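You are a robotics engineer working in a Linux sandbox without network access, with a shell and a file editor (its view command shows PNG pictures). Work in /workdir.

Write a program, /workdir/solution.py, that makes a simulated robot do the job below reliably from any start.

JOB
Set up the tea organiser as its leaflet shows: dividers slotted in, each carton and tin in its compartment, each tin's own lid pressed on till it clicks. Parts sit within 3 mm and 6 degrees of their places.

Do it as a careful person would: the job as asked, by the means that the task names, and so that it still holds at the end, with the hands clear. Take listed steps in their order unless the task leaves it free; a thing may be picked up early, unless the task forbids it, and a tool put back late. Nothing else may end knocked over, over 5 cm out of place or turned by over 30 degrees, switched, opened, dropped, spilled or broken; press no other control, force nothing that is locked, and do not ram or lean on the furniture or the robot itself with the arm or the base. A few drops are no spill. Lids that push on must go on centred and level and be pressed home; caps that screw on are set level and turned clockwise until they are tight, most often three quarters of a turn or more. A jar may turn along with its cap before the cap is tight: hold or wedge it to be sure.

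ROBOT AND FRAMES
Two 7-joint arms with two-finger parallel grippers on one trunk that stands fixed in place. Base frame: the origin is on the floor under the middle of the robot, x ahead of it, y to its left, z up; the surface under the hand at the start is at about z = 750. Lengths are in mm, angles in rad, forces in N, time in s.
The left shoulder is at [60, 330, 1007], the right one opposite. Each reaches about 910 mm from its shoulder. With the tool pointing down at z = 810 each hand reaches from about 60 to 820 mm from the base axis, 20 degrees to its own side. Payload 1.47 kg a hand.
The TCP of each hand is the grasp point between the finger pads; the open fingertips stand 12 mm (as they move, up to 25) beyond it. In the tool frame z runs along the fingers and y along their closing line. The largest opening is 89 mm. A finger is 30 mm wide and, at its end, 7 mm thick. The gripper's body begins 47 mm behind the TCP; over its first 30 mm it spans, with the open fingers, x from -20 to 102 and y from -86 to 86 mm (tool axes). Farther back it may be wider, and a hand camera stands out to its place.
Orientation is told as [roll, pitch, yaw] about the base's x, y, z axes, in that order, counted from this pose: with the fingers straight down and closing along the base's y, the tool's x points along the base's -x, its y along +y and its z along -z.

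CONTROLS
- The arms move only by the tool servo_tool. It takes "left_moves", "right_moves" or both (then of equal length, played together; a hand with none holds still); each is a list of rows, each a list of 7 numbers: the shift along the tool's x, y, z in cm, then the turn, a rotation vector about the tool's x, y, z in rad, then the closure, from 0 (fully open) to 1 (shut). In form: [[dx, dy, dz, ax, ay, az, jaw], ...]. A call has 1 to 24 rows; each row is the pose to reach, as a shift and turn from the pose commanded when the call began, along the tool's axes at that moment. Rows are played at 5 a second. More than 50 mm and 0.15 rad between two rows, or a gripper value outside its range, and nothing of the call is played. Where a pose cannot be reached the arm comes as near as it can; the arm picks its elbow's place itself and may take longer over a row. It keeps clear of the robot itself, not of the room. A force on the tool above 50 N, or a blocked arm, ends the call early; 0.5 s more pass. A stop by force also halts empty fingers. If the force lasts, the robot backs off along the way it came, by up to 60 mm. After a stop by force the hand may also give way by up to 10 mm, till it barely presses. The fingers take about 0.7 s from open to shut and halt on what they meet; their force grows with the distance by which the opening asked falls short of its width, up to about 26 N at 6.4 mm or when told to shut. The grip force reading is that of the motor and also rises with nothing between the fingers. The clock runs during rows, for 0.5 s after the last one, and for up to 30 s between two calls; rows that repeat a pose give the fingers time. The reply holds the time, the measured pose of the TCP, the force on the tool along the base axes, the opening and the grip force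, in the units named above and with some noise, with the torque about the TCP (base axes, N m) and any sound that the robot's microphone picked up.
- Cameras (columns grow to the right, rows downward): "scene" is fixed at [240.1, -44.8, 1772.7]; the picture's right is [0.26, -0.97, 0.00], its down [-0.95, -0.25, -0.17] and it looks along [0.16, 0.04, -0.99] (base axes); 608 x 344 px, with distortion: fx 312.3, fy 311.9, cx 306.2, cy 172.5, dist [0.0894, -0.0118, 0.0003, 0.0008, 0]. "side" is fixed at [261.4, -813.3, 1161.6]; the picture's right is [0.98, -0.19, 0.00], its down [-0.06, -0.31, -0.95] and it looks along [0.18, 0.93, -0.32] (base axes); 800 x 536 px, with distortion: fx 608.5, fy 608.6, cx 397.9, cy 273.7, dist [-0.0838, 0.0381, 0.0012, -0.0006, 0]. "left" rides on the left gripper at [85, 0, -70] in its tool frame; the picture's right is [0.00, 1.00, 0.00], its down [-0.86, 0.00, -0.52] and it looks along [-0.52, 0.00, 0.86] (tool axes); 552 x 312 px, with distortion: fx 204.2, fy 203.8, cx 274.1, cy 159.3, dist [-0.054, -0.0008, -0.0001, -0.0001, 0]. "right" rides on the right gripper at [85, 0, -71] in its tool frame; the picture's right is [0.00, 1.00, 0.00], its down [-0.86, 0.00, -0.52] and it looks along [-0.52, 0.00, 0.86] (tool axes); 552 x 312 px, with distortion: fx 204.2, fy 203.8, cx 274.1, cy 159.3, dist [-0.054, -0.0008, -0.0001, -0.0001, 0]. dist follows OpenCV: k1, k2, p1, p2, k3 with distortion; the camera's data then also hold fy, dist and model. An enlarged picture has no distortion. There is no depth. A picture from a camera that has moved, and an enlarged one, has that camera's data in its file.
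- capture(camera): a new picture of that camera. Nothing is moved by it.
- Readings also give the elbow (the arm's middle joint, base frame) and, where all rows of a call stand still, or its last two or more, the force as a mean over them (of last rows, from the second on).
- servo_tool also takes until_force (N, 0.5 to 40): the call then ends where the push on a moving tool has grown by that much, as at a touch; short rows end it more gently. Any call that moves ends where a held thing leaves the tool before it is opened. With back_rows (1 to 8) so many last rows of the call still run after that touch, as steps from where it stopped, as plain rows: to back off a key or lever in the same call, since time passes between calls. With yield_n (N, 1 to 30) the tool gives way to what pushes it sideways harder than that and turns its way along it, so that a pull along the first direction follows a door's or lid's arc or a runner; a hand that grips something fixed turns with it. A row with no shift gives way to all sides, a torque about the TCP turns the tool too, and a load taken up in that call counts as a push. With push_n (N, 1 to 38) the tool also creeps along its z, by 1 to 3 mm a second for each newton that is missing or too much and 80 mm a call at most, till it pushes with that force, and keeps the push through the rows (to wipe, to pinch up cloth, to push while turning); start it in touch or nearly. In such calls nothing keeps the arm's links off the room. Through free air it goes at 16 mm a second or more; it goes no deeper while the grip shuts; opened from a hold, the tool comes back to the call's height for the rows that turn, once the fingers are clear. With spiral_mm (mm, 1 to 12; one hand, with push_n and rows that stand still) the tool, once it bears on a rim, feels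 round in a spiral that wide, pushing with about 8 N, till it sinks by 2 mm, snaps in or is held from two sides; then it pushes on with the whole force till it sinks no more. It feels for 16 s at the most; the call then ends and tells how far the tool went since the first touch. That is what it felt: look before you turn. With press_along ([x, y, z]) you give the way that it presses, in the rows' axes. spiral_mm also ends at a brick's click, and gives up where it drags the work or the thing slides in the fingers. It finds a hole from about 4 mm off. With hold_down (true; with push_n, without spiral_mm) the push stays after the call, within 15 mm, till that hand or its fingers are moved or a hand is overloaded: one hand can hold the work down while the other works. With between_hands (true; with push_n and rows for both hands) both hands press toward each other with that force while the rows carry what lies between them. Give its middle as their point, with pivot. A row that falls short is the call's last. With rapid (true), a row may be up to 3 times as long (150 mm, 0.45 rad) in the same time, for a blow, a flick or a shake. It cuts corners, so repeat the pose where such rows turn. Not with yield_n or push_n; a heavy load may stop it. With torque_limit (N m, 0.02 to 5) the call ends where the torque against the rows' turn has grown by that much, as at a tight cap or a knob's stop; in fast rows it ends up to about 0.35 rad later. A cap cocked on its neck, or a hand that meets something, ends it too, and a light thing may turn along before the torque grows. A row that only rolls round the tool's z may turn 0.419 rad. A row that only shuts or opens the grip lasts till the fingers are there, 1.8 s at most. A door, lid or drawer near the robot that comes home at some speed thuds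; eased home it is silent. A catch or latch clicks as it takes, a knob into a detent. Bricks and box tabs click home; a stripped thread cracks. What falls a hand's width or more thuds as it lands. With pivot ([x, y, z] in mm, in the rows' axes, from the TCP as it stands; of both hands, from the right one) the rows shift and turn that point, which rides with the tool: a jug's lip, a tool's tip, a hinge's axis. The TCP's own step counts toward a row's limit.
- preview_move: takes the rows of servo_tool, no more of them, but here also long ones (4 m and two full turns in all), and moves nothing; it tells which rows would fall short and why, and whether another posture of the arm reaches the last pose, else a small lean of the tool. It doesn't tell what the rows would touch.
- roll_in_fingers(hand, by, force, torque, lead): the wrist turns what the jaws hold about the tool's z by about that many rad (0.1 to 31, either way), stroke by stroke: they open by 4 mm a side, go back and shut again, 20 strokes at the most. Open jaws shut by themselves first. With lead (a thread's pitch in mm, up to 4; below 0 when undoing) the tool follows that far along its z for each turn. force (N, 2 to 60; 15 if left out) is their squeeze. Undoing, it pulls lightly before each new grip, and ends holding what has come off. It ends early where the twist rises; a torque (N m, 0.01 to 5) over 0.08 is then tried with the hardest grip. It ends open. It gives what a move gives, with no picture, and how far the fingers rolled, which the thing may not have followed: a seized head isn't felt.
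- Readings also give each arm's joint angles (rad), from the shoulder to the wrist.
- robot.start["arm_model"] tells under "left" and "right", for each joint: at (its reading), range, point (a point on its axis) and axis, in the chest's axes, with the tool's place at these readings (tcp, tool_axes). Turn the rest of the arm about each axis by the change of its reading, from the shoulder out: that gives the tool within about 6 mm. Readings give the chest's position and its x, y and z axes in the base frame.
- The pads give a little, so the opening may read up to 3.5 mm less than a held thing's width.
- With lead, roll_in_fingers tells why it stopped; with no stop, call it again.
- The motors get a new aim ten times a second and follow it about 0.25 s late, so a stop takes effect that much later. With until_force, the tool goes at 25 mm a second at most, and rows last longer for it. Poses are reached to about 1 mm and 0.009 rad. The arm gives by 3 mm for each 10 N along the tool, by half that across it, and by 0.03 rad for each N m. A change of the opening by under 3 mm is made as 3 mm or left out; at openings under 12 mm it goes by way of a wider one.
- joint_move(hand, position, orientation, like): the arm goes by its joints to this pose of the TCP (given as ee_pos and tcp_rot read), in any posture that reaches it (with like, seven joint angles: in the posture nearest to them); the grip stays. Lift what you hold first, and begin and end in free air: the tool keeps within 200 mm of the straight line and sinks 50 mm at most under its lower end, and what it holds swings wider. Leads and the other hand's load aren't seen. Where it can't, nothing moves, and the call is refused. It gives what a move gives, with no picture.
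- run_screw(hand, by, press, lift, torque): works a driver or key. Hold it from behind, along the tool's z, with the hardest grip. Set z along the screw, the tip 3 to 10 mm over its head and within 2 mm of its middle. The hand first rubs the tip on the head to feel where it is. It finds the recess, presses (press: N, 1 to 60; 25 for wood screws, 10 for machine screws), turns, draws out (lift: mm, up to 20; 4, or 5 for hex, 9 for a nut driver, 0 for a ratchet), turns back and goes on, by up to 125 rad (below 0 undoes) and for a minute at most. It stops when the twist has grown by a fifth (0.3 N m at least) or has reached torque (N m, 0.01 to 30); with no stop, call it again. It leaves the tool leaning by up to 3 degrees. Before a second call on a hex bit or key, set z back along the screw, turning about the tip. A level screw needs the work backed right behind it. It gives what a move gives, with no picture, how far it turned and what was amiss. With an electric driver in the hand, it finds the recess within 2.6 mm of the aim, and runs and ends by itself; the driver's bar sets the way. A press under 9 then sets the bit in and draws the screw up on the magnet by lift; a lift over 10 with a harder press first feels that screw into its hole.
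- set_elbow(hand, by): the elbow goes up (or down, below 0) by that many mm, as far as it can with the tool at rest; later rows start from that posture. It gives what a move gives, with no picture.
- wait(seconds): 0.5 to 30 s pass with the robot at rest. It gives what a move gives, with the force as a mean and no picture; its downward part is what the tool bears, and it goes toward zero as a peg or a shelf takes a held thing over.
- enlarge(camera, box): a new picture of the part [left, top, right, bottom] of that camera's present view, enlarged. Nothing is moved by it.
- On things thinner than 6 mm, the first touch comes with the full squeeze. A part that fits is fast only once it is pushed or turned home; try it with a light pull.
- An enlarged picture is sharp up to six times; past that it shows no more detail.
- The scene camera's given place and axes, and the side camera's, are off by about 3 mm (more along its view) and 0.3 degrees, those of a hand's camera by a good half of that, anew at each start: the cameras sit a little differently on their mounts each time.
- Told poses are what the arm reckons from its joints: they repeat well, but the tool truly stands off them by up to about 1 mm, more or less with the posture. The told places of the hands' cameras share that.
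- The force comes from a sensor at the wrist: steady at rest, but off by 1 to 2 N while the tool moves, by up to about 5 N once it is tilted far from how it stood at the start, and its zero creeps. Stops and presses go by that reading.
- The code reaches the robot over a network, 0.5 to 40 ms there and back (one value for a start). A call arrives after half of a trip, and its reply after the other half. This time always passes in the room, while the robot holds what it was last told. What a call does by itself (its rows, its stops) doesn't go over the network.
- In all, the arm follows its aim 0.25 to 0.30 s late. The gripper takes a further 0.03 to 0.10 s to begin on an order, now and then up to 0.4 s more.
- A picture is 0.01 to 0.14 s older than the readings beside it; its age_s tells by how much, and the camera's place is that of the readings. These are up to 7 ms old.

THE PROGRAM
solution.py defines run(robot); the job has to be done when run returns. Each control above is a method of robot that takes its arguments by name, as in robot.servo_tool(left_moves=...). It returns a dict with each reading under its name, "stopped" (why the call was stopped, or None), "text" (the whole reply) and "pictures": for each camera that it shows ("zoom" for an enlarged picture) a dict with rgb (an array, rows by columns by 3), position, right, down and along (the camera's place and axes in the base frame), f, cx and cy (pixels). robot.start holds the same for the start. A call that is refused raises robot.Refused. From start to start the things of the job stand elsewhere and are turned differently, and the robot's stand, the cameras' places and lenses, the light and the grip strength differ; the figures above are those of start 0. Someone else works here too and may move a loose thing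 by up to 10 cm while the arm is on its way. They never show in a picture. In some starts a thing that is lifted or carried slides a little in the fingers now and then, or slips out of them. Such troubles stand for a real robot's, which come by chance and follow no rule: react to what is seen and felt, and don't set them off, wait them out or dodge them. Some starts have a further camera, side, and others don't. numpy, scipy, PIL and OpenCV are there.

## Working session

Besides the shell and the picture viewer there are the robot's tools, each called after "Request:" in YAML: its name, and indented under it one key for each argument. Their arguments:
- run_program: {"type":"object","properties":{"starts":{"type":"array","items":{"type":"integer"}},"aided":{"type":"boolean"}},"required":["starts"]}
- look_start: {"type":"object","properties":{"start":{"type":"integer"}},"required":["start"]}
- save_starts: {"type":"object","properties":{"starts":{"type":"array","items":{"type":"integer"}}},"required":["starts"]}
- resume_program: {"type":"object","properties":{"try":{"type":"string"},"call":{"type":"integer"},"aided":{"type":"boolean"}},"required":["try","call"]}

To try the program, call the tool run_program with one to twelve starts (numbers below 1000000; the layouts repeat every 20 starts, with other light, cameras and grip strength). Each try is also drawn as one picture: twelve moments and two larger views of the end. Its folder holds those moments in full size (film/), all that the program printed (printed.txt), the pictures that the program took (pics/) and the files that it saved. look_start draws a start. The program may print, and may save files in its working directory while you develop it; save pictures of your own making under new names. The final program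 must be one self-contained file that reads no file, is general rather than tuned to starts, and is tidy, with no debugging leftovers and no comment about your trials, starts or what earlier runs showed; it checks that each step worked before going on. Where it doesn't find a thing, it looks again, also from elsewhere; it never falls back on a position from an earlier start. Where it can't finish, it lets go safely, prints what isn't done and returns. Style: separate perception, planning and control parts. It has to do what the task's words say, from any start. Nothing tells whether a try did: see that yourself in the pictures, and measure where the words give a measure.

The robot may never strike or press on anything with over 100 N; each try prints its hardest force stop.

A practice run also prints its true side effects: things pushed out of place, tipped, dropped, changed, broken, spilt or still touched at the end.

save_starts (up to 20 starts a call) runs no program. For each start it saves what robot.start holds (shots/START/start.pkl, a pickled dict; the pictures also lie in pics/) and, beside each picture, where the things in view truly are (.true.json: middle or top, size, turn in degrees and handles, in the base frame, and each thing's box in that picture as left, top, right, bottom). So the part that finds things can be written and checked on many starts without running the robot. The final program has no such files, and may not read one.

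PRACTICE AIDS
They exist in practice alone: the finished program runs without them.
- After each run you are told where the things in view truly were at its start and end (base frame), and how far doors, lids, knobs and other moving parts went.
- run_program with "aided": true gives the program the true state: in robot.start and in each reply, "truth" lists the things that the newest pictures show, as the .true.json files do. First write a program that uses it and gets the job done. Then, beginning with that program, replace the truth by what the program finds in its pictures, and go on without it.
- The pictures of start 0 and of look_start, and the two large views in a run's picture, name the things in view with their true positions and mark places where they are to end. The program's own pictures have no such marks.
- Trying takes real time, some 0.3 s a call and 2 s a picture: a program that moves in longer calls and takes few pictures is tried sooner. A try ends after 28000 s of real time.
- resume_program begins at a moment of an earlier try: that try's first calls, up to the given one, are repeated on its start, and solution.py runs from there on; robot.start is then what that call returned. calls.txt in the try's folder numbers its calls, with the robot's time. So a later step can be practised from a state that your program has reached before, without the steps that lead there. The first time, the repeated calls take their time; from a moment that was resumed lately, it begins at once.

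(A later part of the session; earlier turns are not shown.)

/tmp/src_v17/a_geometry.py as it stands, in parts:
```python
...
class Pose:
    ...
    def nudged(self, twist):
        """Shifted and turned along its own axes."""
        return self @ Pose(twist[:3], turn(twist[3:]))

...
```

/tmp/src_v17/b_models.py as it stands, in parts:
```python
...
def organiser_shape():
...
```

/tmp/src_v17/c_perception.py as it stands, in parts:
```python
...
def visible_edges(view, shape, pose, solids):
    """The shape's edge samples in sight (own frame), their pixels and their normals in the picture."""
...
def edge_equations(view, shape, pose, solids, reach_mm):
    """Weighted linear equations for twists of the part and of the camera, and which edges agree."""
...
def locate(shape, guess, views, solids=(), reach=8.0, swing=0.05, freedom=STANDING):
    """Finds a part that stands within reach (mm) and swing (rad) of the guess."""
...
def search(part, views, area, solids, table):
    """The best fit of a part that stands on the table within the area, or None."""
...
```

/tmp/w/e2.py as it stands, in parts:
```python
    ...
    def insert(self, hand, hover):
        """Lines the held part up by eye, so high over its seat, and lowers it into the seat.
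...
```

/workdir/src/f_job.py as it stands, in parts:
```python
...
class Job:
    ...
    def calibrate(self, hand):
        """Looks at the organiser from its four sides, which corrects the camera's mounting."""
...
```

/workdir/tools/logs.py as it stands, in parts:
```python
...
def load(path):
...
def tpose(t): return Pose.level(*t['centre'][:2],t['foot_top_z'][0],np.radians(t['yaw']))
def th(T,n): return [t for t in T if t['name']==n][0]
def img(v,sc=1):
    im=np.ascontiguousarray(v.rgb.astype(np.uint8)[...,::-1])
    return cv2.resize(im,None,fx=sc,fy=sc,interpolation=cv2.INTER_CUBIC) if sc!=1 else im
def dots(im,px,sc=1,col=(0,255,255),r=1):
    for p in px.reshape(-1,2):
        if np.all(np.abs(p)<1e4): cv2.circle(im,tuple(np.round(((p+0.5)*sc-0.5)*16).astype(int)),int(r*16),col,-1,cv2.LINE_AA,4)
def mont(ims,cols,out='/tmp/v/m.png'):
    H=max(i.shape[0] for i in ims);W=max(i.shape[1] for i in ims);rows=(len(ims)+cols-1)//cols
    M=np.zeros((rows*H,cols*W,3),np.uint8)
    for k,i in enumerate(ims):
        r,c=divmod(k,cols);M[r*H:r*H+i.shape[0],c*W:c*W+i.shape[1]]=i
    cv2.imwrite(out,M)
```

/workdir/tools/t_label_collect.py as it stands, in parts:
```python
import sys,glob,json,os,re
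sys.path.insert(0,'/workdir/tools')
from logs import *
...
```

View /tmp/m137.png

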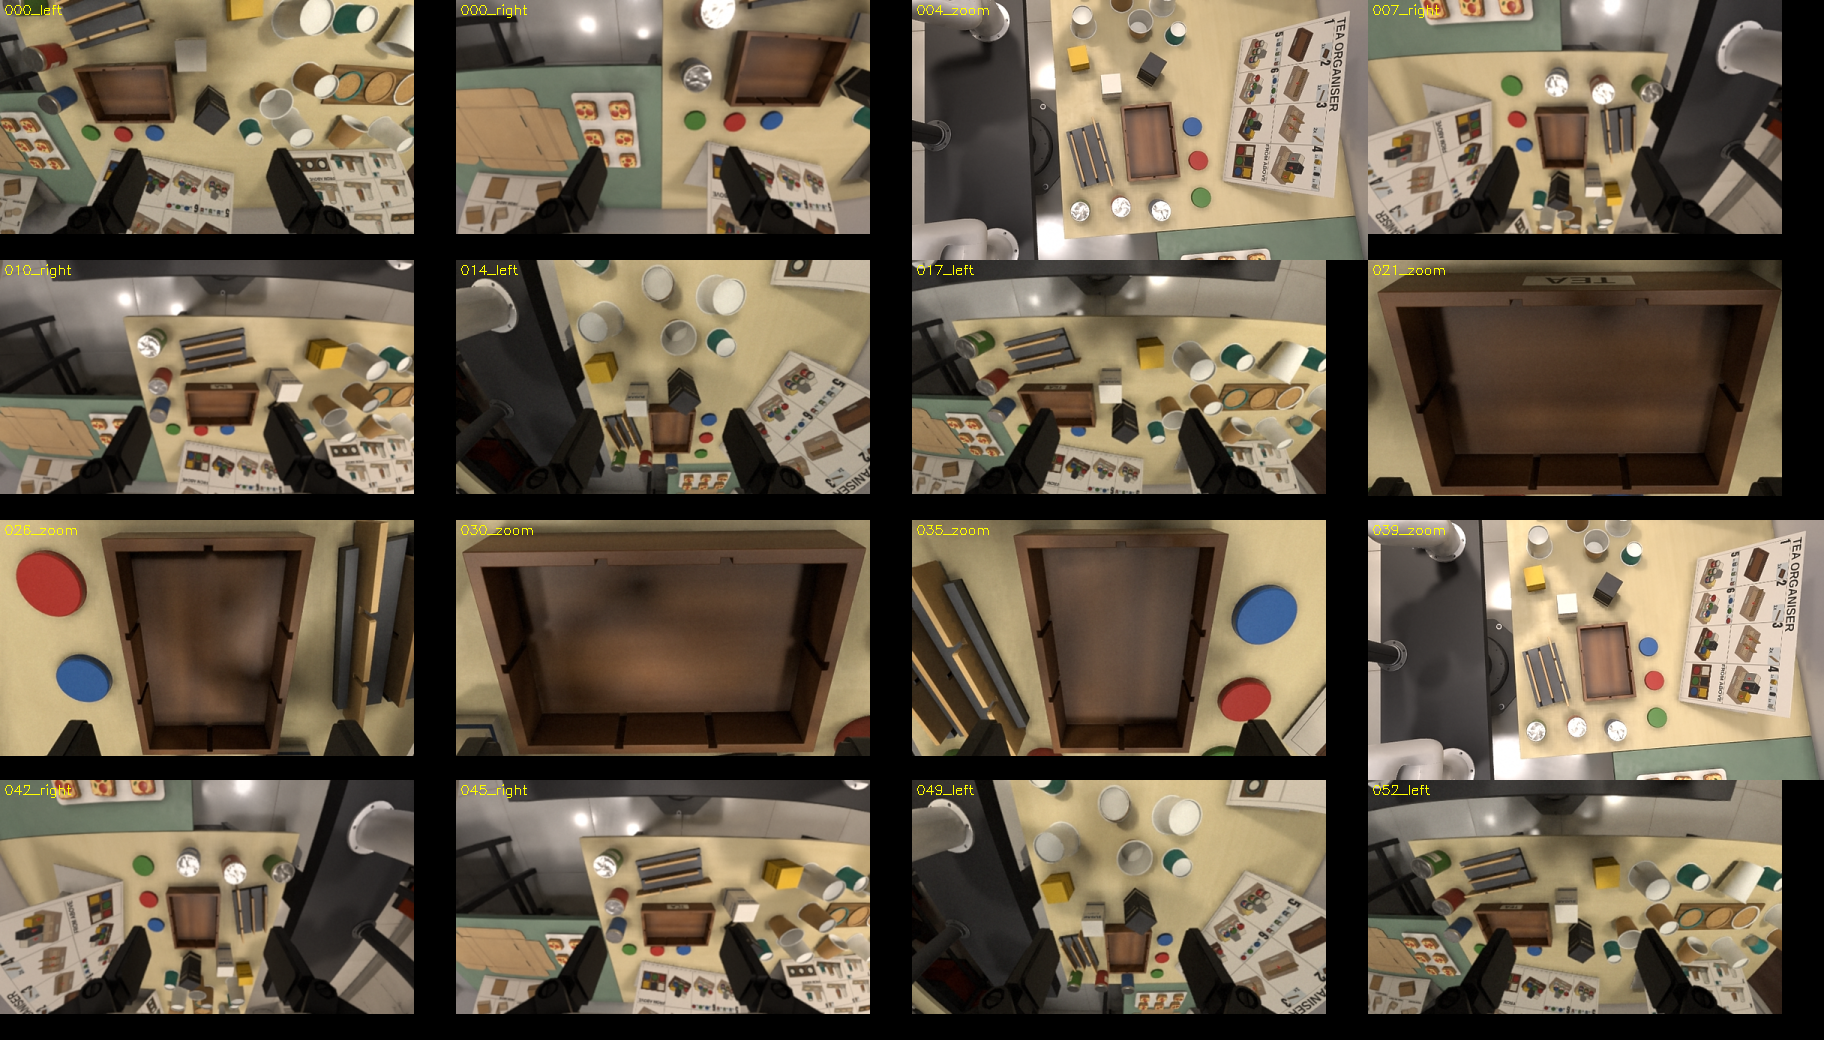

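```bash
cd /workdir && sed -n 1,400p src/c_perception.py
```

```text
from b_models import *
# ======================================================================================
# Perception
# ======================================================================================

WORK_AREA = np.array([(170.0, -440.0), (820.0, 420.0)])
STANDING = np.array([30, 30, 1.0, 0.002, 0.002, 0.5])     # how far a fit may stray from its guess
HELD = np.array([3, 3, 3, 0.02, 0.02, 0.02])
HELD_FAST = np.array([3, 3, 1, 1e-4, 1e-4, 0.02])
HELD_EDGE_ON = np.array([3, 1, 0.01, 1e-4, 1e-4, 0.02])
ANY_WAY = np.array([8, 8, 8, 0.2, 0.2, 0.2])
FLAT = np.array([8, 8, 1, 1e-4, 1e-4, 0.2])
FAR = 2000.0
GREYS = ('white', 'black', 'metal')
TABLE_TINT = np.array([0.09, -0.26])                      # log of red/green and blue/green


def ramp(value, low, high):
    return np.clip((value - low) / (high - low), 0, 1)


def colour_match(colour, tone):
    """From 0 to 1, how well tones (redness, blueness, lightness against the table's) fit a colour."""
    red, blue, light = np.moveaxis(tone, -1, 0)
    neutral = ramp(abs(red + 0.04), 0.13, 0.09) * ramp(abs(blue - 0.15), 0.23, 0.17)
    dark, lit = ramp(light - 2.2 * blue, -0.95, -1.15), ramp(light, -0.9, -0.7)
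    warmth = red + 0.5 * blue                              # the same for a wood in light and in shade
    rules = {
        'red': lambda: ramp(red, 0.3, 0.42) * ramp(blue, -0.3, -0.2),
        'green': lambda: ramp(red, -0.15, -0.25) * ramp(blue, -0.02, -0.12),
        'blue': lambda: ramp(blue, 0.34, 0.42) * ramp(red, -0.1, -0.17),
        'yellow': lambda: ramp(blue, -0.35, -0.5) * ramp(abs(red - 0.12), 0.22, 0.14),
        'white': lambda: neutral * (1 - dark) * ramp(blue, 0.06, 0.11),
        'black': lambda: neutral * dark,
        'metal': lambda: neutral * ramp(blue, 0.06, 0.11),
        'walnut': lambda: ramp(abs(warmth - 0.2), 0.115, 0.085) * ramp(abs(blue + 0.12), 0.38, 0.3),
        'pine': lambda: ramp(abs(warmth - 0.072), 0.055, 0.032) * ramp(abs(blue + 0.14), 0.28, 0.2),
        'table': lambda: ramp(np.hypot(red, blue * 0.7), 0.11, 0.07) * ramp(blue, 0.095, 0.06) * lit,
        'mat': lambda: ramp(np.hypot(red + 0.3, blue - 0.1), 0.14, 0.09) * lit,
    }
    return rules[colour]()


class View:
    """One picture with its camera.  Blockers are bodies in front of the scene, such as the hand."""

    def __init__(self, picture, told=None, correction=np.zeros(6), blockers=(), table_tone=None):
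        axes = np.column_stack([picture['right'], picture['down'], picture['along']])
        self.told = told or Pose(picture['position'], Rotation.from_matrix(axes).as_matrix())
        self.camera = self.told.nudged(correction)
        self.focal = np.array([picture['f'], picture.get('fy', picture['f'])])
        self.centre = np.array([picture['cx'], picture['cy']])
        self.radial = np.asarray(picture.get('dist', (0.0, 0.0)))[:2]
        self.rgb = np.asarray(picture['rgb'], np.float32)
        self.size = np.array(self.rgb.shape[1::-1])
        self.blockers = list(blockers)
        self.table_tone = table_tone
        self._cache = {}

    def project(self, points, camera=None):
        camera = camera or self.camera
        local = (points - camera.p) @ camera.R
        flat = local[..., :2] / np.maximum(local[..., 2:], 1e-3)
        r2 = np.minimum((flat ** 2).sum(axis=-1, keepdims=True), 4.0)
        return self.centre + self.focal * flat * (1 + self.radial[0] * r2 + self.radial[1] * r2 ** 2)

    def pixels_per_mm(self, point):
        return self.focal[0] / max(30.0, (point - self.camera.p) @ self.camera.R[:, 2])

    def contains(self, pixels, margin=2):
        return ((pixels >= margin) & (pixels <= self.size - 1 - margin)).all(axis=-1)

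    def sees(self, points, solids=()):
        seen = self.contains(self.project(points), 4)
        for solid in (*self.blockers, *solids):
            seen[seen] = solid.entry(self.camera.p, points[seen]) > 1
        return seen

    @staticmethod
    def sample(image, pixels):
        table = pixels.reshape(len(pixels), -1, 2).astype(np.float32)
        values = cv2.remap(image, table, None, cv2.INTER_LINEAR, borderMode=cv2.BORDER_REPLICATE)
        return values.reshape(pixels.shape[:-1] + image.shape[2:])

    def cached(self, key, make):
        if key not in self._cache:
            self._cache[key] = make()
        return self._cache[key]

    def raw_tone(self):
        red, green, blue = np.log(cv2.GaussianBlur(self.rgb, (0, 0), 0.8) + 2).transpose(2, 0, 1)
        return np.dstack([red - green, blue - green, np.maximum(np.maximum(red, blue), green)])

    def measure_table_tone(self):
        """The commonest table-like tone of the work area, which takes out the camera's cast."""
        spots = grid(np.arange(280, 680, 6.0), np.arange(-230, 280, 6.0), [TABLE]).reshape(-1, 3)
        tones = self.sample(self.raw_tone(), self.project(spots[self.sees(spots)]))
        tones = tones[tones[:, 2] > np.percentile(tones[:, 2], 45)]
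        tint = TABLE_TINT
        for radius in (0.16, 0.1, 0.06, 0.05):
            gaps = np.linalg.norm(tones[:, :2] - tint, axis=1)
            near = tones[gaps <= max(radius, gaps.min())]
            tint = np.median(near[:, :2], axis=0)
        return np.array([*tint, np.median(near[:, 2]) - max(tint[0], 0)], np.float32)

    def mask(self, colour):
        tone = self.cached('tone', lambda: self.cached('raw', self.raw_tone) - self.table_tone)
        return self.cached(colour, lambda: colour_match(colour, tone).astype(np.float32))

    def surface(self, part):
        """Which pixels look like the part."""
        mask = self.mask(part.colour)
        return np.maximum(mask, self.mask('metal')) if part.kind == 'tin' else mask

    def depth(self, solids):
        """For each pixel, the depth of the nearest of the solids, or FAR."""
        coarse = grid(np.arange(0, self.size[1] + 3, 3.0), np.arange(0, self.size[0] + 3, 3.0))
        bent = flat = (coarse[..., ::-1] - self.centre) / self.focal
        for _ in range(5):
            r2 = (flat ** 2).sum(axis=-1, keepdims=True)
            flat = bent / (1 + self.radial[0] * r2 + self.radial[1] * r2 ** 2)
        ends = self.camera @ (FAR * np.dstack([flat, np.ones(flat.shape[:2])]))
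        depth = (FAR * first_hit(solids, self.camera.p, ends)).astype(np.float32)
        return depth.repeat(3, axis=0).repeat(3, axis=1)[1:self.size[1] + 1, 1:self.size[0] + 1]

    def silhouette(self, solids):
        return (self.depth(solids) < FAR).astype(np.float32)

    def clear(self, pixels):
        """Whether the pixels show the scene, being in the picture and not behind a blocker."""
        blocked = self.cached('blocked', lambda: self.silhouette(self.blockers))
        return self.contains(pixels) & (self.sample(blocked, pixels) < 0.5)

    def edge_field(self, blur):
        """The direction of edges as a doubled angle, about equally strong for all clear edges."""
        def make():
            smooth = np.log(cv2.GaussianBlur(self.rgb, (0, 0), max(0.7, 0.6 * blur)) + 20)
            dy, dx = np.gradient(smooth, axis=(0, 1))
            xx, yy, xy = (dx * dx).sum(axis=2), (dy * dy).sum(axis=2), (dx * dy).sum(axis=2)
            floor = (0.07 / max(1.0, 0.6 * blur)) ** 2
            return cv2.GaussianBlur(np.dstack([xx - yy, 2 * xy]) / (xx + yy + floor)[..., None],
                                    (0, 0), 0.6 * blur)
        return self.cached(('edges', blur), make)


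def frame_around(view, pixels):
    """The box of the view's picture to enlarge so that it shows the pixels."""
    low, high = np.maximum(pixels.min(axis=0), 0), np.minimum(pixels.max(axis=0), view.size)
    size = view.size * np.clip(((high - low) / view.size).max(), 1 / 6, 1.0)
    corner = np.clip((low + high - size) / 2, 0, view.size - size)
    return [int(v) for v in (*corner, *(corner + size))]


# ---- Fitting a shape's edges to pictures ---------------------------------------------

@dataclass
class Fit:
    pose: Pose
    support: float            # the share of the edges in sight that the pictures bear out
    count: int                # how many edge samples were in sight


def visible_edges(view, shape, pose, solids):
    """The shape's edge samples in sight (own frame), their pixels and their normals in the picture."""
    eye = pose.inverse() @ view.camera.p
    edges = shape.outline(eye)
    own = [solid.placed(pose, -0.25) for solid in shape.solids]
    rays = edges[:, :3] - eye
    end_on = abs((rays * edges[:, 3:]).sum(axis=1)) > 0.98 * np.linalg.norm(rays, axis=1)
    edges = edges[view.sees(pose @ edges[:, :3], [*own, *solids]) & ~end_on]
    pixels = view.project(pose @ edges[:, :3])
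    run = view.project(pose @ (edges[:, :3] + 0.5 * edges[:, 3:])) - pixels
    run /= np.linalg.norm(run, axis=1, keepdims=True) + 1e-9
    return edges[:, :3], pixels, np.c_[-run[:, 1], run[:, 0]]


def nearest_edges(view, pixels, normals, reach):
    """The offset along each normal to the likeliest edge within reach, and that edge's strength."""
    steps = np.arange(-np.ceil(reach) - 2, np.ceil(reach) + 2.1, 0.5)
    runs = np.c_[normals[:, 1], -normals[:, 0]]
    taps = (pixels[:, None, None] + normals[:, None, None] * steps[:, None, None]
            + runs[:, None, None] * np.arange(-2, 2.1)[:, None])
    profile = view.sample(view.rgb, taps).mean(axis=2)
    slope = 2 * ndimage.gaussian_filter1d(profile, 1.3, axis=1, order=1, mode='nearest')
    slope = np.linalg.norm(slope, axis=2)
    strength = slope / (profile.mean(axis=2) + 30)
    peaks = (slope == ndimage.maximum_filter1d(slope, 3, axis=1)) & (abs(steps) <= reach + 0.25)
    merit = np.sqrt(strength) * peaks * np.exp(-0.5 * (steps / reach) ** 2)
    rows, best = np.arange(len(pixels)), np.clip(merit.argmax(axis=1), 1, len(steps) - 2)
    before, at, after = (slope[rows, best + k] for k in (-1, 0, 1))
    fraction = np.clip(0.5 * (before - after) / np.minimum(before - 2 * at + after, -1e-6), -1, 1)
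    return steps[best] + 0.5 * fraction, (strength * peaks)[rows, best]


def edge_equations(view, shape, pose, solids, reach_mm):
    """Weighted linear equations for twists of the part and of the camera, and which edges agree."""
    points, pixels, normals = visible_edges(view, shape, pose, solids)
    if len(points) == 0:
        return np.zeros((0, 12)), np.zeros(0), np.zeros(0, bool)
    scale = view.pixels_per_mm(pose @ shape.middle)
    reach = max(1.5, reach_mm * scale)
    offsets, strength = nearest_edges(view, pixels, normals, reach)
    columns = []
    for k, twist in enumerate(np.tile(np.diag([0.01] * 3 + [1e-4] * 3), (2, 1))):
        moved = (view.project(pose.nudged(twist) @ points) if k < 6
                 else view.project(pose @ points, view.camera.nudged(twist)))
        columns.append(((moved - pixels) * normals).sum(axis=1) / twist.max())
    weights = np.sqrt(ramp(strength, 0.015, 0.08) / (1 + (offsets / (0.35 * reach)) ** 2))
    agreeing = (strength > 0.025) & (abs(offsets) < max(1.0, 0.5 * scale))
    return np.column_stack(columns) * weights[:, None], offsets * weights, agreeing


def refine(shape, guess, views, solids=(), freedom=STANDING, reaches=(2.5, 1.5, 1.0, 0.6, 0.6)):
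    """Moves the guess until the shape's edges lie on the pictures' edges."""
    pose = guess
    prior = np.kron(np.eye(2), turn(-UP * guess.yaw) @ guess.R) / freedom[:, None]
    for reach in reaches:
        found = [edge_equations(view, shape, pose, solids, reach) for view in views]
        slopes, offsets, agreeing = (np.concatenate(column) for column in zip(*found))
        slopes[:, 5] *= shape.symmetry > 0        # a round part's edges tell nothing of its turn
        system = np.vstack([slopes[:, :6], prior])
        wanted = np.r_[offsets, -prior @ guess.twist_to(pose)]
        pose = pose.nudged(np.linalg.lstsq(system, wanted, rcond=None)[0])
    return Fit(pose, agreeing.mean() if len(agreeing) else 0.0, len(agreeing))


def best_of(shape, poses, shifts, views, solids, step):
    """Of the poses, each tried at every shift, the one whose edges best meet those in the pictures."""
    best_score, best = -np.inf, poses[0]
    for pose in poses:
        scores, count = np.zeros(len(shifts)), 20
        for view in views:
            points, _, normals = visible_edges(view, shape, pose, solids)
            if len(points) == 0:
                continue
            blur = 2.0 ** np.round(np.log2(np.clip(0.7 * step * view.pixels_per_mm(pose.p), 1, 8)))
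            doubled = np.c_[normals[:, 0] ** 2 - normals[:, 1] ** 2, 2 * normals.prod(axis=1)]
            pixels = view.project(pose @ points + shifts[:, None])
            scores += (view.sample(view.edge_field(blur), pixels) * doubled).sum(axis=(1, 2))
            count += len(points)
        if scores.max() / count > best_score:
            best_score, best = scores.max() / count, pose.shifted(shifts[scores.argmax()])
    return best


def locate(shape, guess, views, solids=(), reach=8.0, swing=0.05, freedom=STANDING):
    """Finds a part that stands within reach (mm) and swing (rad) of the guess."""
    step = max(1.5, reach / 6)
    span = np.arange(-np.ceil(reach / step), np.ceil(reach / step) + 0.5) * step
    turns = int(np.ceil(swing * shape.size[0] / 2 / step)) if shape.symmetry else 0
    poses = [Pose(guess.p, turn(UP * angle) @ guess.R)
             for angle in np.linspace(-swing, swing, 2 * turns + 1) * bool(turns)]
    start = best_of(shape, poses, grid(span, span, [0.0]).reshape(-1, 3), views, solids, step)
    fits = [refine(shape, pose, views, solids, freedom) for pose in (guess, start)]
    return max(fits, key=lambda fit: fit.support)


def colour_profile(view, strip):
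    """The mean colour of each row of a strip of points, on a logarithmic scale."""
    return np.log(view.sample(view.rgb, view.project(strip)).mean(axis=1) + 25)


def colour_change(profile, blur):
    """How fast the colour changes from each row of a profile to the next."""
    return np.linalg.norm(ndimage.gaussian_filter1d(profile, blur, axis=0, order=1), axis=1)


def top_sides(top, view):
    """The middle and the width of a divider's top, which runs along the x axis of the pose."""
    across = np.arange(-6, 6, 0.025)
    strip = top @ grid(np.arange(-7, 7, 0.15), across, [0.0])[:, :, 0].swapaxes(0, 1)
    change = colour_change(colour_profile(view, strip), 3)
    pairs = np.outer(change, change) * (abs(across - across[:, None] - 4.6) < 0.8)
    first, second = across[list(np.unravel_index(pairs.argmax(), pairs.shape))]
    return (first + second) / 2, second - first


def top_end(top, view):
    """Where along the x axis of the pose a divider's top breaks off.  Edges that run on to both sides of
    it belong to the background and do not tell how strong the end's own edge must be."""
    along, aside = np.arange(-13, 20, 0.1), np.linspace(3.5, 5.5, 9)
    on, beside = (colour_profile(view, top @ grid(along, across, [0.0])[:, :, 0])
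                  for across in (np.linspace(-1.5, 1.5, 13), np.r_[-aside, aside]))
    change = colour_change(on, 5)
    least = np.clip(0.5 * np.minimum(change, colour_change(on - beside, 5)).max(), 0.007, 0.015)
    peaks = (change == ndimage.maximum_filter1d(change, 9)) & (change > least)
    return along[peaks.argmax()] if peaks.any() else 0.0


def divider_in_fingers(shape, guess, far_view, near_view):
    """A held divider's pose by its top, which is all that shows of it.  The end next to the camera tells
    by its width whether it has sunk.  If so, the far end or notch tells whether the rest has followed."""
    length, _, height = shape.size
    eye, inset = guess.inverse() @ near_view.camera.p, 15.0
    spot = Pose.level(np.sign(eye[0]) * (length / 2 - inset), 0, height, np.pi * (eye[0] < 0))
    middle, width = top_sides(guess @ spot, near_view)
    sunk = (DIVIDER_TOP / width - 1) * (eye[2] - height)
    top = guess @ spot @ Pose((0, middle, -sunk * (sunk > 2.8)))
    top = top @ Pose((top_end(top @ Pose((inset, 0, 0)), near_view), 0, 0))
    if sunk > 2.8:
        span = shape.top_run - inset
        far = top @ Pose.level(-span, 0, 0, np.pi)
        eye = far.inverse() @ far_view.camera.p
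        beyond = top_end(far, far_view)
        top = top @ Pose(R=turn([0, beyond * eye[2] / (beyond - eye[0]) / span, 0]))
    return top @ spot.inverse()


def locate_held(shape, guess, tool, views):
    """Finds a part in the fingers, where it may have slid along the pads or swung between them."""
    if shape.kind == 'divider':
        start = divider_in_fingers(shape, guess, *views)
        return refine(shape, start, views, freedom=HELD_EDGE_ON, reaches=(1.0, 0.6, 0.4, 0.4))
    kept = refine(shape, guess, views, freedom=HELD_FAST)
    if kept.support > 0.92:
        return kept
    sideways, load = np.outer(np.arange(-6, 6.1, 0.75), tool.R[:, 0]), tool.inverse() @ guess
    fits = []
    for drop in np.arange(-3, 19, 3.0):
        poses = [tool.nudged([0, 0, drop, 0, swing, 0]) @ load for swing in np.arange(-4, 5) * 0.035]
        start = best_of(shape, poses, sideways, views, (), 1.0)
        fits.append(refine(shape, start, views, freedom=HELD))
    slid = max(fits, key=lambda fit: fit.support)
    return slid if slid.support > kept.support + 0.05 else kept


def calibrate(shape, pose, views, solids):
    """The error of a hand camera's told mounting, from views of one part with the wrist turned."""
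    freedom = np.array([30, 30, 0.05, 0.002, 0.002, 0.5, 1.0, 1.0, 1.5, 0.002, 0.002, 0.002])
    guess, correction = pose, np.zeros(6)
    sightings = [locate(shape, pose, [view], solids).pose for view in views]
    for reach in (1.5, 1.0, 1.0, 0.6, 0.6):
        system = [np.diag(1 / freedom)]
        wanted = [-np.r_[guess.twist_to(pose), correction] / freedom]
        for view, seen in zip(views, sightings or [pose] * len(views)):
            slopes, offsets, _ = edge_equations(view, shape, seen, solids, reach)
            system.append(slopes)
            wanted.append(offsets + slopes[:, :6] @ pose.twist_to(seen))
        step = np.linalg.lstsq(np.vstack(system), np.concatenate(wanted), rcond=None)[0]
        pose, correction, sightings = pose.nudged(step[:6]), correction + step[6:], None
        for view in views:
            view.camera = view.told.nudged(correction)
    return correction, refine(shape, pose, views, solids, reaches=(0.6,))


def align(view, part):
    """Shifts a fixed camera's told place so that its picture shows the part where it is."""
    fit = locate(part.shape, part.pose, [view], reach=12.0, freedom=STANDING * (1, 1, 0.01, 1, 1, 1))
    view.camera = view.camera.shifted(part.pose.p - fit.pose.p)


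# ---- Searching the table ---------------------------------------------------------------

def plan_view(views, images, covers, xs, ys, z):
    """What the views' images show, on average, at a level plane.  What is covered is left out."""
    spots = grid(xs, ys, [z])[:, :, 0]
    total, count = np.zeros(spots.shape[:2]), np.zeros(spots.shape[:2])
    for view, image, cover in zip(views, images, covers):
        pixels = view.project(spots)
        clear = view.clear(pixels) & (view.sample(cover, pixels) < 0.5)
        total += view.sample(image, pixels) * clear
        count += clear
    return (total / np.maximum(count, 1)).astype(np.float32)


def footprint_kernel(shape, yaw, cell):
    """A filter that answers to the shape's footprint with a clear margin around it."""
    half = np.array(shape.size[:2]) / 2
    span = np.arange(-(np.hypot(*half) + 14) // cell, (np.hypot(*half) + 14) // cell + 2)
    span = (span - span.mean()) * cell
    local = grid(span, span) @ turn(UP * yaw)[:2, :2]
    outside = (abs(local) - half).max(axis=2) if shape.symmetry else np.linalg.norm(local, axis=2) - half[0]
    core, margin = outside < -2, (outside > 3) & (outside < 14)
    return (core / core.sum() - margin / margin.sum()).astype(np.float32)


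def proposals(part, views, area, solids, table, count):
    """Scores and poses of a part in the area, the best first: where its colour fills its form.
    Its walls count less than its top, since they take on the tint of what lies around."""
    shape, cell = part.shape, 4.0
    reach = np.hypot(*shape.size[:2]) / 2 + 14
    xs, ys = (np.arange(low - reach, high + reach, cell) for low, high in area.T)
    surfaces = [view.surface(part) for view in views]
    covers = [view.silhouette(solids) * (1 - surface) for view, surface in zip(views, surfaces)]
    levels = TABLE + shape.size[2] * np.array([0.1, 0.5, 0.95])
    layers = [plan_view(views, surfaces, covers, xs, ys, z) for z in levels]
    filled = layers[-1] * (1 + np.min(layers, axis=0)) / 2
    yaws = np.arange(0, shape.symmetry, 12 / shape.size[0]) if shape.symmetry else [0.0]
    scores = np.array([cv2.filter2D(filled, -1, footprint_kernel(shape, yaw, cell)) for yaw in yaws])
    score = scores.max(axis=0)
    if shape.kind == 'tin':
        wall = plan_view(views, [view.mask(part.colour) for view in views], covers, xs, ys, levels[0])
        score *= ramp(ndimage.uniform_filter(wall, 11), 0.0, 0.25)
    spots = grid(xs, ys)
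    score *= ((spots >= area[0]) & (spots <= area[1])).all(axis=2)
    feet = grid(xs, ys, [TABLE + 3])[:, :, 0]
    score *= table.distance(feet) < 45
    for solid in solids:
        score *= solid.distance(feet) > 15
    found = []
```

```bash
cd /workdir && sed -n 400,470p src/c_perception.py; cat tools/logs.py; python3 tools/build.py tools/x_debug.py
```

```text
    found = []
    while len(found) < count and score.max() > 0.1:
        i, j = np.unravel_index(score.argmax(), score.shape)
        found.append((score[i, j], Pose.level(xs[i], ys[j], TABLE, yaws[scores[:, i, j].argmax()])))
        score[np.linalg.norm(spots - spots[i, j], axis=2) < 28] = 0
    return found


def colour_share(part, pose, views, solids=()):
    """The share of the part's surface in sight that has its colour (of a tin: its wall's)."""
    length, width, height = part.shape.size
    if part.kind == 'tin':
        points = np.vstack([circle(26.0, z, 24) for z in (12, 20, 52, 55)])
        normals = points * (1, 1, 0) / 26.0
    else:
        inset = np.linspace(-0.3, 0.3, 5)
        points = grid(inset * length, inset * width, [height]).reshape(-1, 3)
        normals = np.tile(UP, (len(points), 1))
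    points, normals = pose @ points, normals @ pose.R.T
    own = [solid.placed(pose, -0.25) for solid in part.shape.solids]
    matching, total = 0.0, 1e-6
    for view in views:
        rays = view.camera.p - points
        facing = np.maximum((rays * normals).sum(axis=1), 0) / np.linalg.norm(rays, axis=1)
        weights = facing ** 3 * view.sees(points, [*own, *solids])
        matching += weights @ view.sample(view.mask(part.colour), view.project(points))
        total += weights.sum()
    return matching / total


def search(part, views, area, solids, table):
    """The best fit of a part that stands on the table within the area, or None."""
    best, best_merit = None, 0.2
    guesses = proposals(part, views, area, solids, table, 8)
    for score, guess in guesses:
        weight = (score / guesses[0][0]) ** 0.3
        if best_merit > min(0.8, 0.95 * weight):
            break
        fit = locate(part.shape, guess, views, solids, reach=14.0, swing=24 / part.shape.size[0])
        merit = weight * fit.support * min(1.0, colour_share(part, fit.pose, views, solids) / 0.3)
        if merit > best_merit:
            best, best_merit = fit, merit
    return best


def with_leaflet(filled, voxels, feet):
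    """The filled voxels, with a wedge in place of the leaflet's board.  It has the largest of the feet."""
    patches, _ = ndimage.label(ndimage.binary_dilation(feet, iterations=2))
    board = feet & (patches == np.bincount(patches.ravel(), feet.ravel()).argmax())
    front_x, front_y = voxels[board.argmax(axis=0), np.arange(board.shape[1]), 0][board.any(axis=0), :2].T
    if len(front_y) < 50:
        return filled
    slant, offset = siegelslopes(front_x, front_y)
    edge = front_y[abs(front_x - offset - slant * front_y) < 8]
    if len(edge) < 50:
        return filled
    x, y, z = np.moveaxis(voxels, -1, 0)
    behind = x - offset - slant * y
    zone = (behind > -25) & (edge[0] - 15 < y) & (y < edge[-1] + 15)
    return np.where(zone, z - TABLE < LEAFLET_SLOPE * behind, filled)


# ---- Searching for a part that may lie any way up, on anything ---------------------------

class Relief:
    """A map of the greatest height of the obstacles within some distance."""
    CELL = 5.0
    CORNERS = WORK_AREA + [[-250], [250]]

    def __init__(self, obstacles, distance):
        heights = np.full((np.ptp(self.CORNERS, axis=0) / self.CELL + 1).astype(int), TABLE)
import sys,pickle,numpy as np,cv2
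sys.path.insert(0,'/workdir/src')
from c_perception import *
np.set_printoptions(precision=3,suppress=True,linewidth=200)
def load(path):
    L,T=pickle.load(open(path,'rb'));V=[]
    for d in L:
        v=View.__new__(View);v.__dict__.update(d);v._cache={}
        v.told=Pose(*d['told']);v.camera=Pose(*d['camera']) if 'camera' in d else v.told;v.rgb=d['rgb'].astype(np.float32)
        v.blockers=[Solid(*b) for b in d['blockers']]
        if 'tool' in d:v.tool=Pose(*d['tool'])
        V.append(v)
    return V,T
def tpose(t): return Pose.level(*t['centre'][:2],t['foot_top_z'][0],np.radians(t['yaw']))
def th(T,n): return [t for t in T if t['name']==n][0]
def img(v,sc=1):
    im=np.ascontiguousarray(v.rgb.astype(np.uint8)[...,::-1])
    return cv2.resize(im,None,fx=sc,fy=sc,interpolation=cv2.INTER_CUBIC) if sc!=1 else im
def dots(im,px,sc=1,col=(0,255,255),r=1):
    for p in px.reshape(-1,2):
        if np.all(np.abs(p)<1e4): cv2.circle(im,tuple(np.round(((p+0.5)*sc-0.5)*16).astype(int)),int(r*16),col,-1,cv2.LINE_AA,4)
def mont(ims,cols,out='/tmp/v/m.png'):
    H=max(i.shape[0] for i in ims);W=max(i.shape[1] for i in ims);rows=(len(ims)+cols-1)//cols
    M=np.zeros((rows*H,cols*W,3),np.uint8)
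    for k,i in enumerate(ims):
        r,c=divmod(k,cols);M[r*H:r*H+i.shape[0],c*W:c*W+i.shape[1]]=i
    cv2.imwrite(out,M)
```

Request:
run_program:
  starts: [137]
  aided: true

```text
start 137: the program ran to its end; ended at 112 s after 57 calls; force stops 0; side effects: none; picture: runs/078_start137/film.png
truly, at the start (base frame, mm): tea organiser middle [502.0, -65.0, 771.0], turned -89.0 degrees; long divider middle [369.0, -82.0, 772.0], turned -78.0 degrees; short divider middle [301.0, -96.0, 772.0], turned -78.0 degrees; short divider middle [335.0, -89.0, 772.0], turned -78.0 degrees; red tea tin middle [406.0, -231.0, 783.0], turned 85.0 degrees; green tea tin middle [299.0, -234.0, 783.0], turned -96.0 degrees; blue tea tin middle [509.0, -249.0, 783.0], turned 25.0 degrees; sugar carton middle [407.0, 92.0, 794.0], turned -180.0 degrees; stirrer carton middle [521.0, 129.0, 806.0], turned 53.0 degrees; sweetener carton middle [323.0, 182.0, 784.0], turned 97.0 degrees; red tin lid middle [635.0, -127.0, 755.0], turned -135.0 degrees; green tin lid middle [630.0, -228.0, 755.0], turned 166.0 degrees; blue tin lid middle [630.0, -32.0, 755.0], turned -88.0 degrees; pizza square middle [595.0, -406.0, 769.0], turned -86.0 degrees; pizza square middle [675.0, -406.0, 769.0], turned -95.0 degrees; pizza square middle [595.0, -484.0, 769.0], turned -93.0 degrees
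truly, at the end (base frame, mm): tea organiser middle [502.0, -65.0, 771.0], turned -89.0 degrees; long divider middle [369.0, -82.0, 772.0], turned -78.0 degrees; short divider middle [301.0, -96.0, 772.0], turned -78.0 degrees; short divider middle [335.0, -89.0, 772.0], turned -78.0 degrees; red tea tin middle [406.0, -231.0, 783.0], turned 85.0 degrees; green tea tin middle [299.0, -234.0, 783.0], turned -96.0 degrees; blue tea tin middle [509.0, -249.0, 783.0], turned 25.0 degrees; sugar carton middle [407.0, 92.0, 794.0], turned -180.0 degrees; stirrer carton middle [521.0, 129.0, 806.0], turned 53.0 degrees; sweetener carton middle [323.0, 182.0, 784.0], turned 97.0 degrees; red tin lid middle [635.0, -127.0, 755.0], turned -135.0 degrees; green tin lid middle [630.0, -228.0, 755.0], turned 166.0 degrees; blue tin lid middle [630.0, -32.0, 755.0], turned -88.0 degrees; small paper cup middle [338.0, 410.0, 780.0], turned -43.0 degrees; large paper cup middle [343.0, 545.0, 783.0], turned 47.0 degrees; large paper cup middle [343.0, 290.0, 796.0], turned -43.0 degrees
Stopped (the organiser is not where it was seen). Not done: long divider, left short divider, right short divider, sweetener carton, sugar carton, stirrer carton, green tin, red tin, blue tin, green lid, red lid, blue lid.
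OFF long divider [  14.7 -133.3   -2. ] 11.0
OFF short divider [  -5.  -201.5   -2. ] 79.0
OFF short divider [ -11.4 -167.4   -2. ] 79.0
OFF red tea tin [229.3 -66.4  -6. ] 174.0
OFF green tea tin [ 165.4 -173.4   -6. ] 7.0
OFF blue tea tin [119.1  36.3  -6. ] 114.0
OFF sugar carton [ -93.6 -124.7   -6. ] 1.0
OFF stirrer carton [-193.6  -10.1   -6. ] 38.0
OFF sweetener carton [-315.1 -207.2   -6. ] 6.0
OFF red tin lid [129.3 164.4 -64. ] 3.3439654794441124e-15
OFF green tin lid [165.2 157.6 -64. ] 1.0276852860964124e-14
OFF blue tin lid [-95.8 161.1 -64. ] 1.1514089428942128e-16
GRADE n 12 worst 377.1 mm 174 deg

calls 56 setbacks 0 real 59
```

```bash
cd /workdir && grep -v "^[0-9]* t[0-9]*    [sj] " runs/078_start137/trace.txt | cut -c1-200; cat > /tmp/t137.py <<'E'
import sys;sys.path.insert(0,'/workdir/tools')
from logs import *
V,T=load('/workdir/runs/078_start137/log.pkl')
for i,v in enumerate(V[:12]): print(i,v.call,v.hand,v.tag,v.size)
o=tpose(th(T,'tea organiser'));shape=organiser_shape()
C=[v for v in V if v.tag=='calibrate'][:4]
for v in C: v.camera=v.told
for v in C:
    f=locate(shape,o,[v]);print(f.pose.p,np.degrees(f.pose.yaw),f.support,f.count)
corr,fit=calibrate(shape,o,C,());print(corr,fit.pose.p,np.degrees(fit.pose.yaw),fit.support,fit.count)
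ims=[]
for v in C:
    pts,px,n=visible_edges(v,shape,fit.pose,());_,_,ag=edge_equations(v,shape,fit.pose,(),0.6)
    im=img(v,1.6);im=(255*(im/255.)**0.6).astype(np.uint8);dots(im,px[ag],1.6,(0,255,0),1.5);dots(im,px[~ag],1.6,(0,0,255),1.5);ims.append(im);print(ag.mean())
mont(ims,2,'/tmp/m.png')
E
python3 /tmp/t137.py
```

```text
12 t0 find organiser(501.8 -65.9 750.0|90.4 t0.0) -> True
12 t0 hunt organiser(501.8 -65.9 750.0|90.4 t0.0) -> None
27 t0 calibrate -> [-0.94 -2.09  4.05 -0.    0.    0.  ] fit(502.0 -66.0 750.3|90.6 t0.5) s0.59 n1365
27 t0 calibrate left SETBACK the organiser is not where it was seen
27 t0 survey SETBACK the organiser is not where it was seen
39 t0 find organiser(501.8 -66.2 750.0|90.4 t0.0) -> True
39 t0 hunt organiser(501.8 -66.2 750.0|90.4 t0.0) -> None
54 t0 calibrate -> [-1.13 -1.22  3.81  0.   -0.    0.  ] fit(501.7 -66.3 750.2|90.6 t0.5) s0.60 n1361
54 t0 calibrate left SETBACK the organiser is not where it was seen
54 t0 survey SETBACK the organiser is not where it was seen
56 t112 stand_back -> None
0 0 None  [552 312]
1 0 None  [552 312]
2 2 None  [608 344]
3 3 None  [608 346]
4 5 right overview [552 312]
5 7 right overview [552 312]
6 10 left overview [552 312]
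7 12 left overview [552 312]
8 15 left calibrate [552 315]
9 19 left calibrate [552 315]
10 23 left calibrate [552 315]
11 27 left calibrate [552 315]
[500.649 -65.426 753.672] -89.3068904947918 0.5933734939759037 332
[502.138 -66.405 752.004] -89.16484938177054 0.6598837209302325 344
[501.344 -70.176 748.127] -89.46982796808634 0.6549707602339181 342
[501.678 -63.915 752.806] -89.11285342115606 0.6569767441860465 344
[-0.506 -0.823  3.734  0.001 -0.001 -0.001] [501.638 -66.203 750.243] -89.39643118544925 0.5969924812030075 1330
0.6132930513595166
0.5755813953488372
0.6716867469879518
0.5854430379746836
```

View /tmp/m.png

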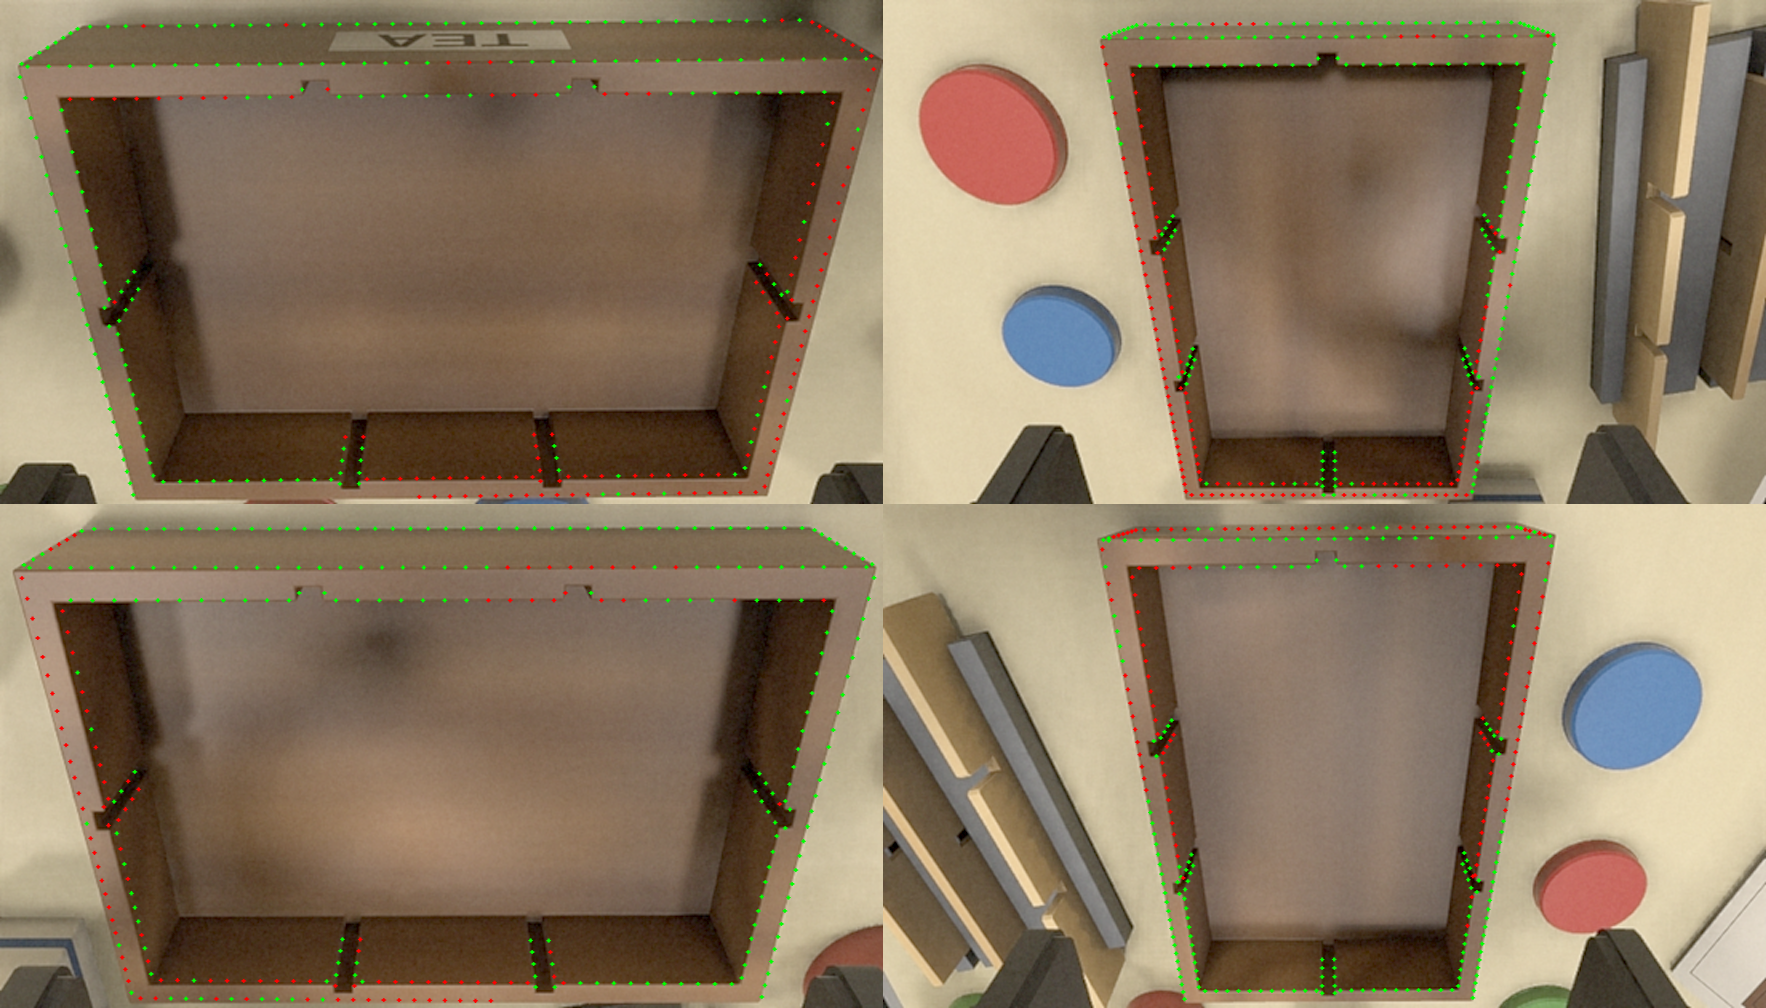

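```bash
cd /workdir && cat runs/*/trace.txt | grep " calibrate -> \[" | python3 -c "
import sys,re,numpy as np
R=[]
for l in sys.stdin:
    m=re.search(r'\[([^\]]*)\] fit.* s([0-9.]+)',l)
    if m: R.append([*map(float,m.group(1).split()),float(m.group(2))])
R=np.unique(np.round(np.array(R),1),axis=0);np.set_printoptions(precision=2,suppress=True,linewidth=200)
print(len(R),R.std(0),R.min(0),R.max(0));print(R[np.argsort(R[:,6])[:12]]);print(R[np.argsort(-abs(R[:,2]))[:10]])"
cat >> /tmp/t137.py <<'E'
for dz in (-9,-6,-3,0,3,6,9):
    told=[v.told for v in C]
    for v in C: v.told=v.told.nudged([0,0,dz,0,0,0]);v.camera=v.told
    corr,fit=calibrate(shape,o,C,());print(dz,corr+[0,0,dz,0,0,0],fit.pose.p,np.degrees(fit.pose.yaw),fit.support,fit.count)
    for v,t in zip(C,told): v.told=t
E
python3 /tmp/t137.py | tail -7; ls runs/*/log.pkl | wc -l
```

```text
244 [1.27 1.21 2.22 0.   0.   0.   0.03] [-2.8 -3.7 -5.3  0.   0.  -0.   0.6] [ 3.9  2.6  4.6  0.   0.  -0.   1. ]
[[-0.9 -2.1  4.  -0.   0.   0.   0.6]
 [-1.1 -1.2  3.8  0.  -0.   0.   0.6]
 [ 0.  -1.7 -0.7  0.   0.   0.   0.8]
 [-2.7  0.8  1.2 -0.  -0.   0.   0.9]
 [-2.4  1.2 -0.3 -0.  -0.   0.   0.9]
 [-2.2 -1.  -2.5 -0.  -0.   0.   0.9]
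 [-2.5  1.3 -1.9 -0.   0.   0.   0.9]
 [-2.7  1.3 -0.2 -0.  -0.   0.   0.9]
 [-2.2  0.1 -1.9 -0.  -0.   0.   0.9]
 [-2.1 -0.5 -1.2  0.   0.   0.   0.9]
 [-1.9 -0.9  0.7  0.   0.   0.   0.9]
 [-2.2 -0.9 -2.6  0.  -0.   0.   0.9]]
[[ 1.2 -0.4 -5.3  0.  -0.  -0.   0.9]
 [-0.  -0.3 -5.2  0.  -0.  -0.   0.9]
 [ 1.9 -0.5 -5.2  0.   0.   0.   0.9]
 [ 1.9  0.1 -5.2  0.   0.   0.   0.9]
 [ 2.2  0.2 -5.1  0.   0.   0.   0.9]
 [-0.4  0.4 -4.8 -0.   0.   0.   0.9]
 [-0.7  0.9 -4.7  0.   0.   0.   0.9]
 [-0.1  0.8 -4.6 -0.   0.   0.   0.9]
 [-0.1  1.9  4.6  0.   0.   0.   0.9]
 [-0.7 -1.9 -4.5 -0.  -0.   0.   0.9]]
-9 [-0.713  0.208 -7.765  0.001 -0.001 -0.   ] [503.325 -59.435 750.084] -89.3233532254745 0.34683357879234167 1358
-6 [-0.55   1.549 -3.488 -0.001 -0.001 -0.   ] [502.557 -62.347 749.993] -89.36286086471966 0.4 1370
-3 [-0.806 -1.254 -0.967 -0.008  0.     0.001] [501.905 -63.539 750.105] -89.30260819554717 0.4519650655021834 1374
0 [-0.506 -0.823  3.734  0.001 -0.001 -0.001] [501.638 -66.203 750.243] -89.39643118544925 0.5969924812030075 1330
3 [-0.391 -1.738  5.757  0.    -0.002 -0.001] [501.639 -65.34  750.009] -89.32793670065055 0.9093097913322632 1246
6 [-0.396 -1.785  5.763 -0.    -0.002 -0.001] [501.64  -65.341 750.002] -89.32735698175917 0.9125200642054575 1246
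9 [-0.397 -1.746  5.775  0.    -0.002 -0.001] [501.64  -65.34  749.998] -89.32742774303438 0.9101123595505618 1246
122
```

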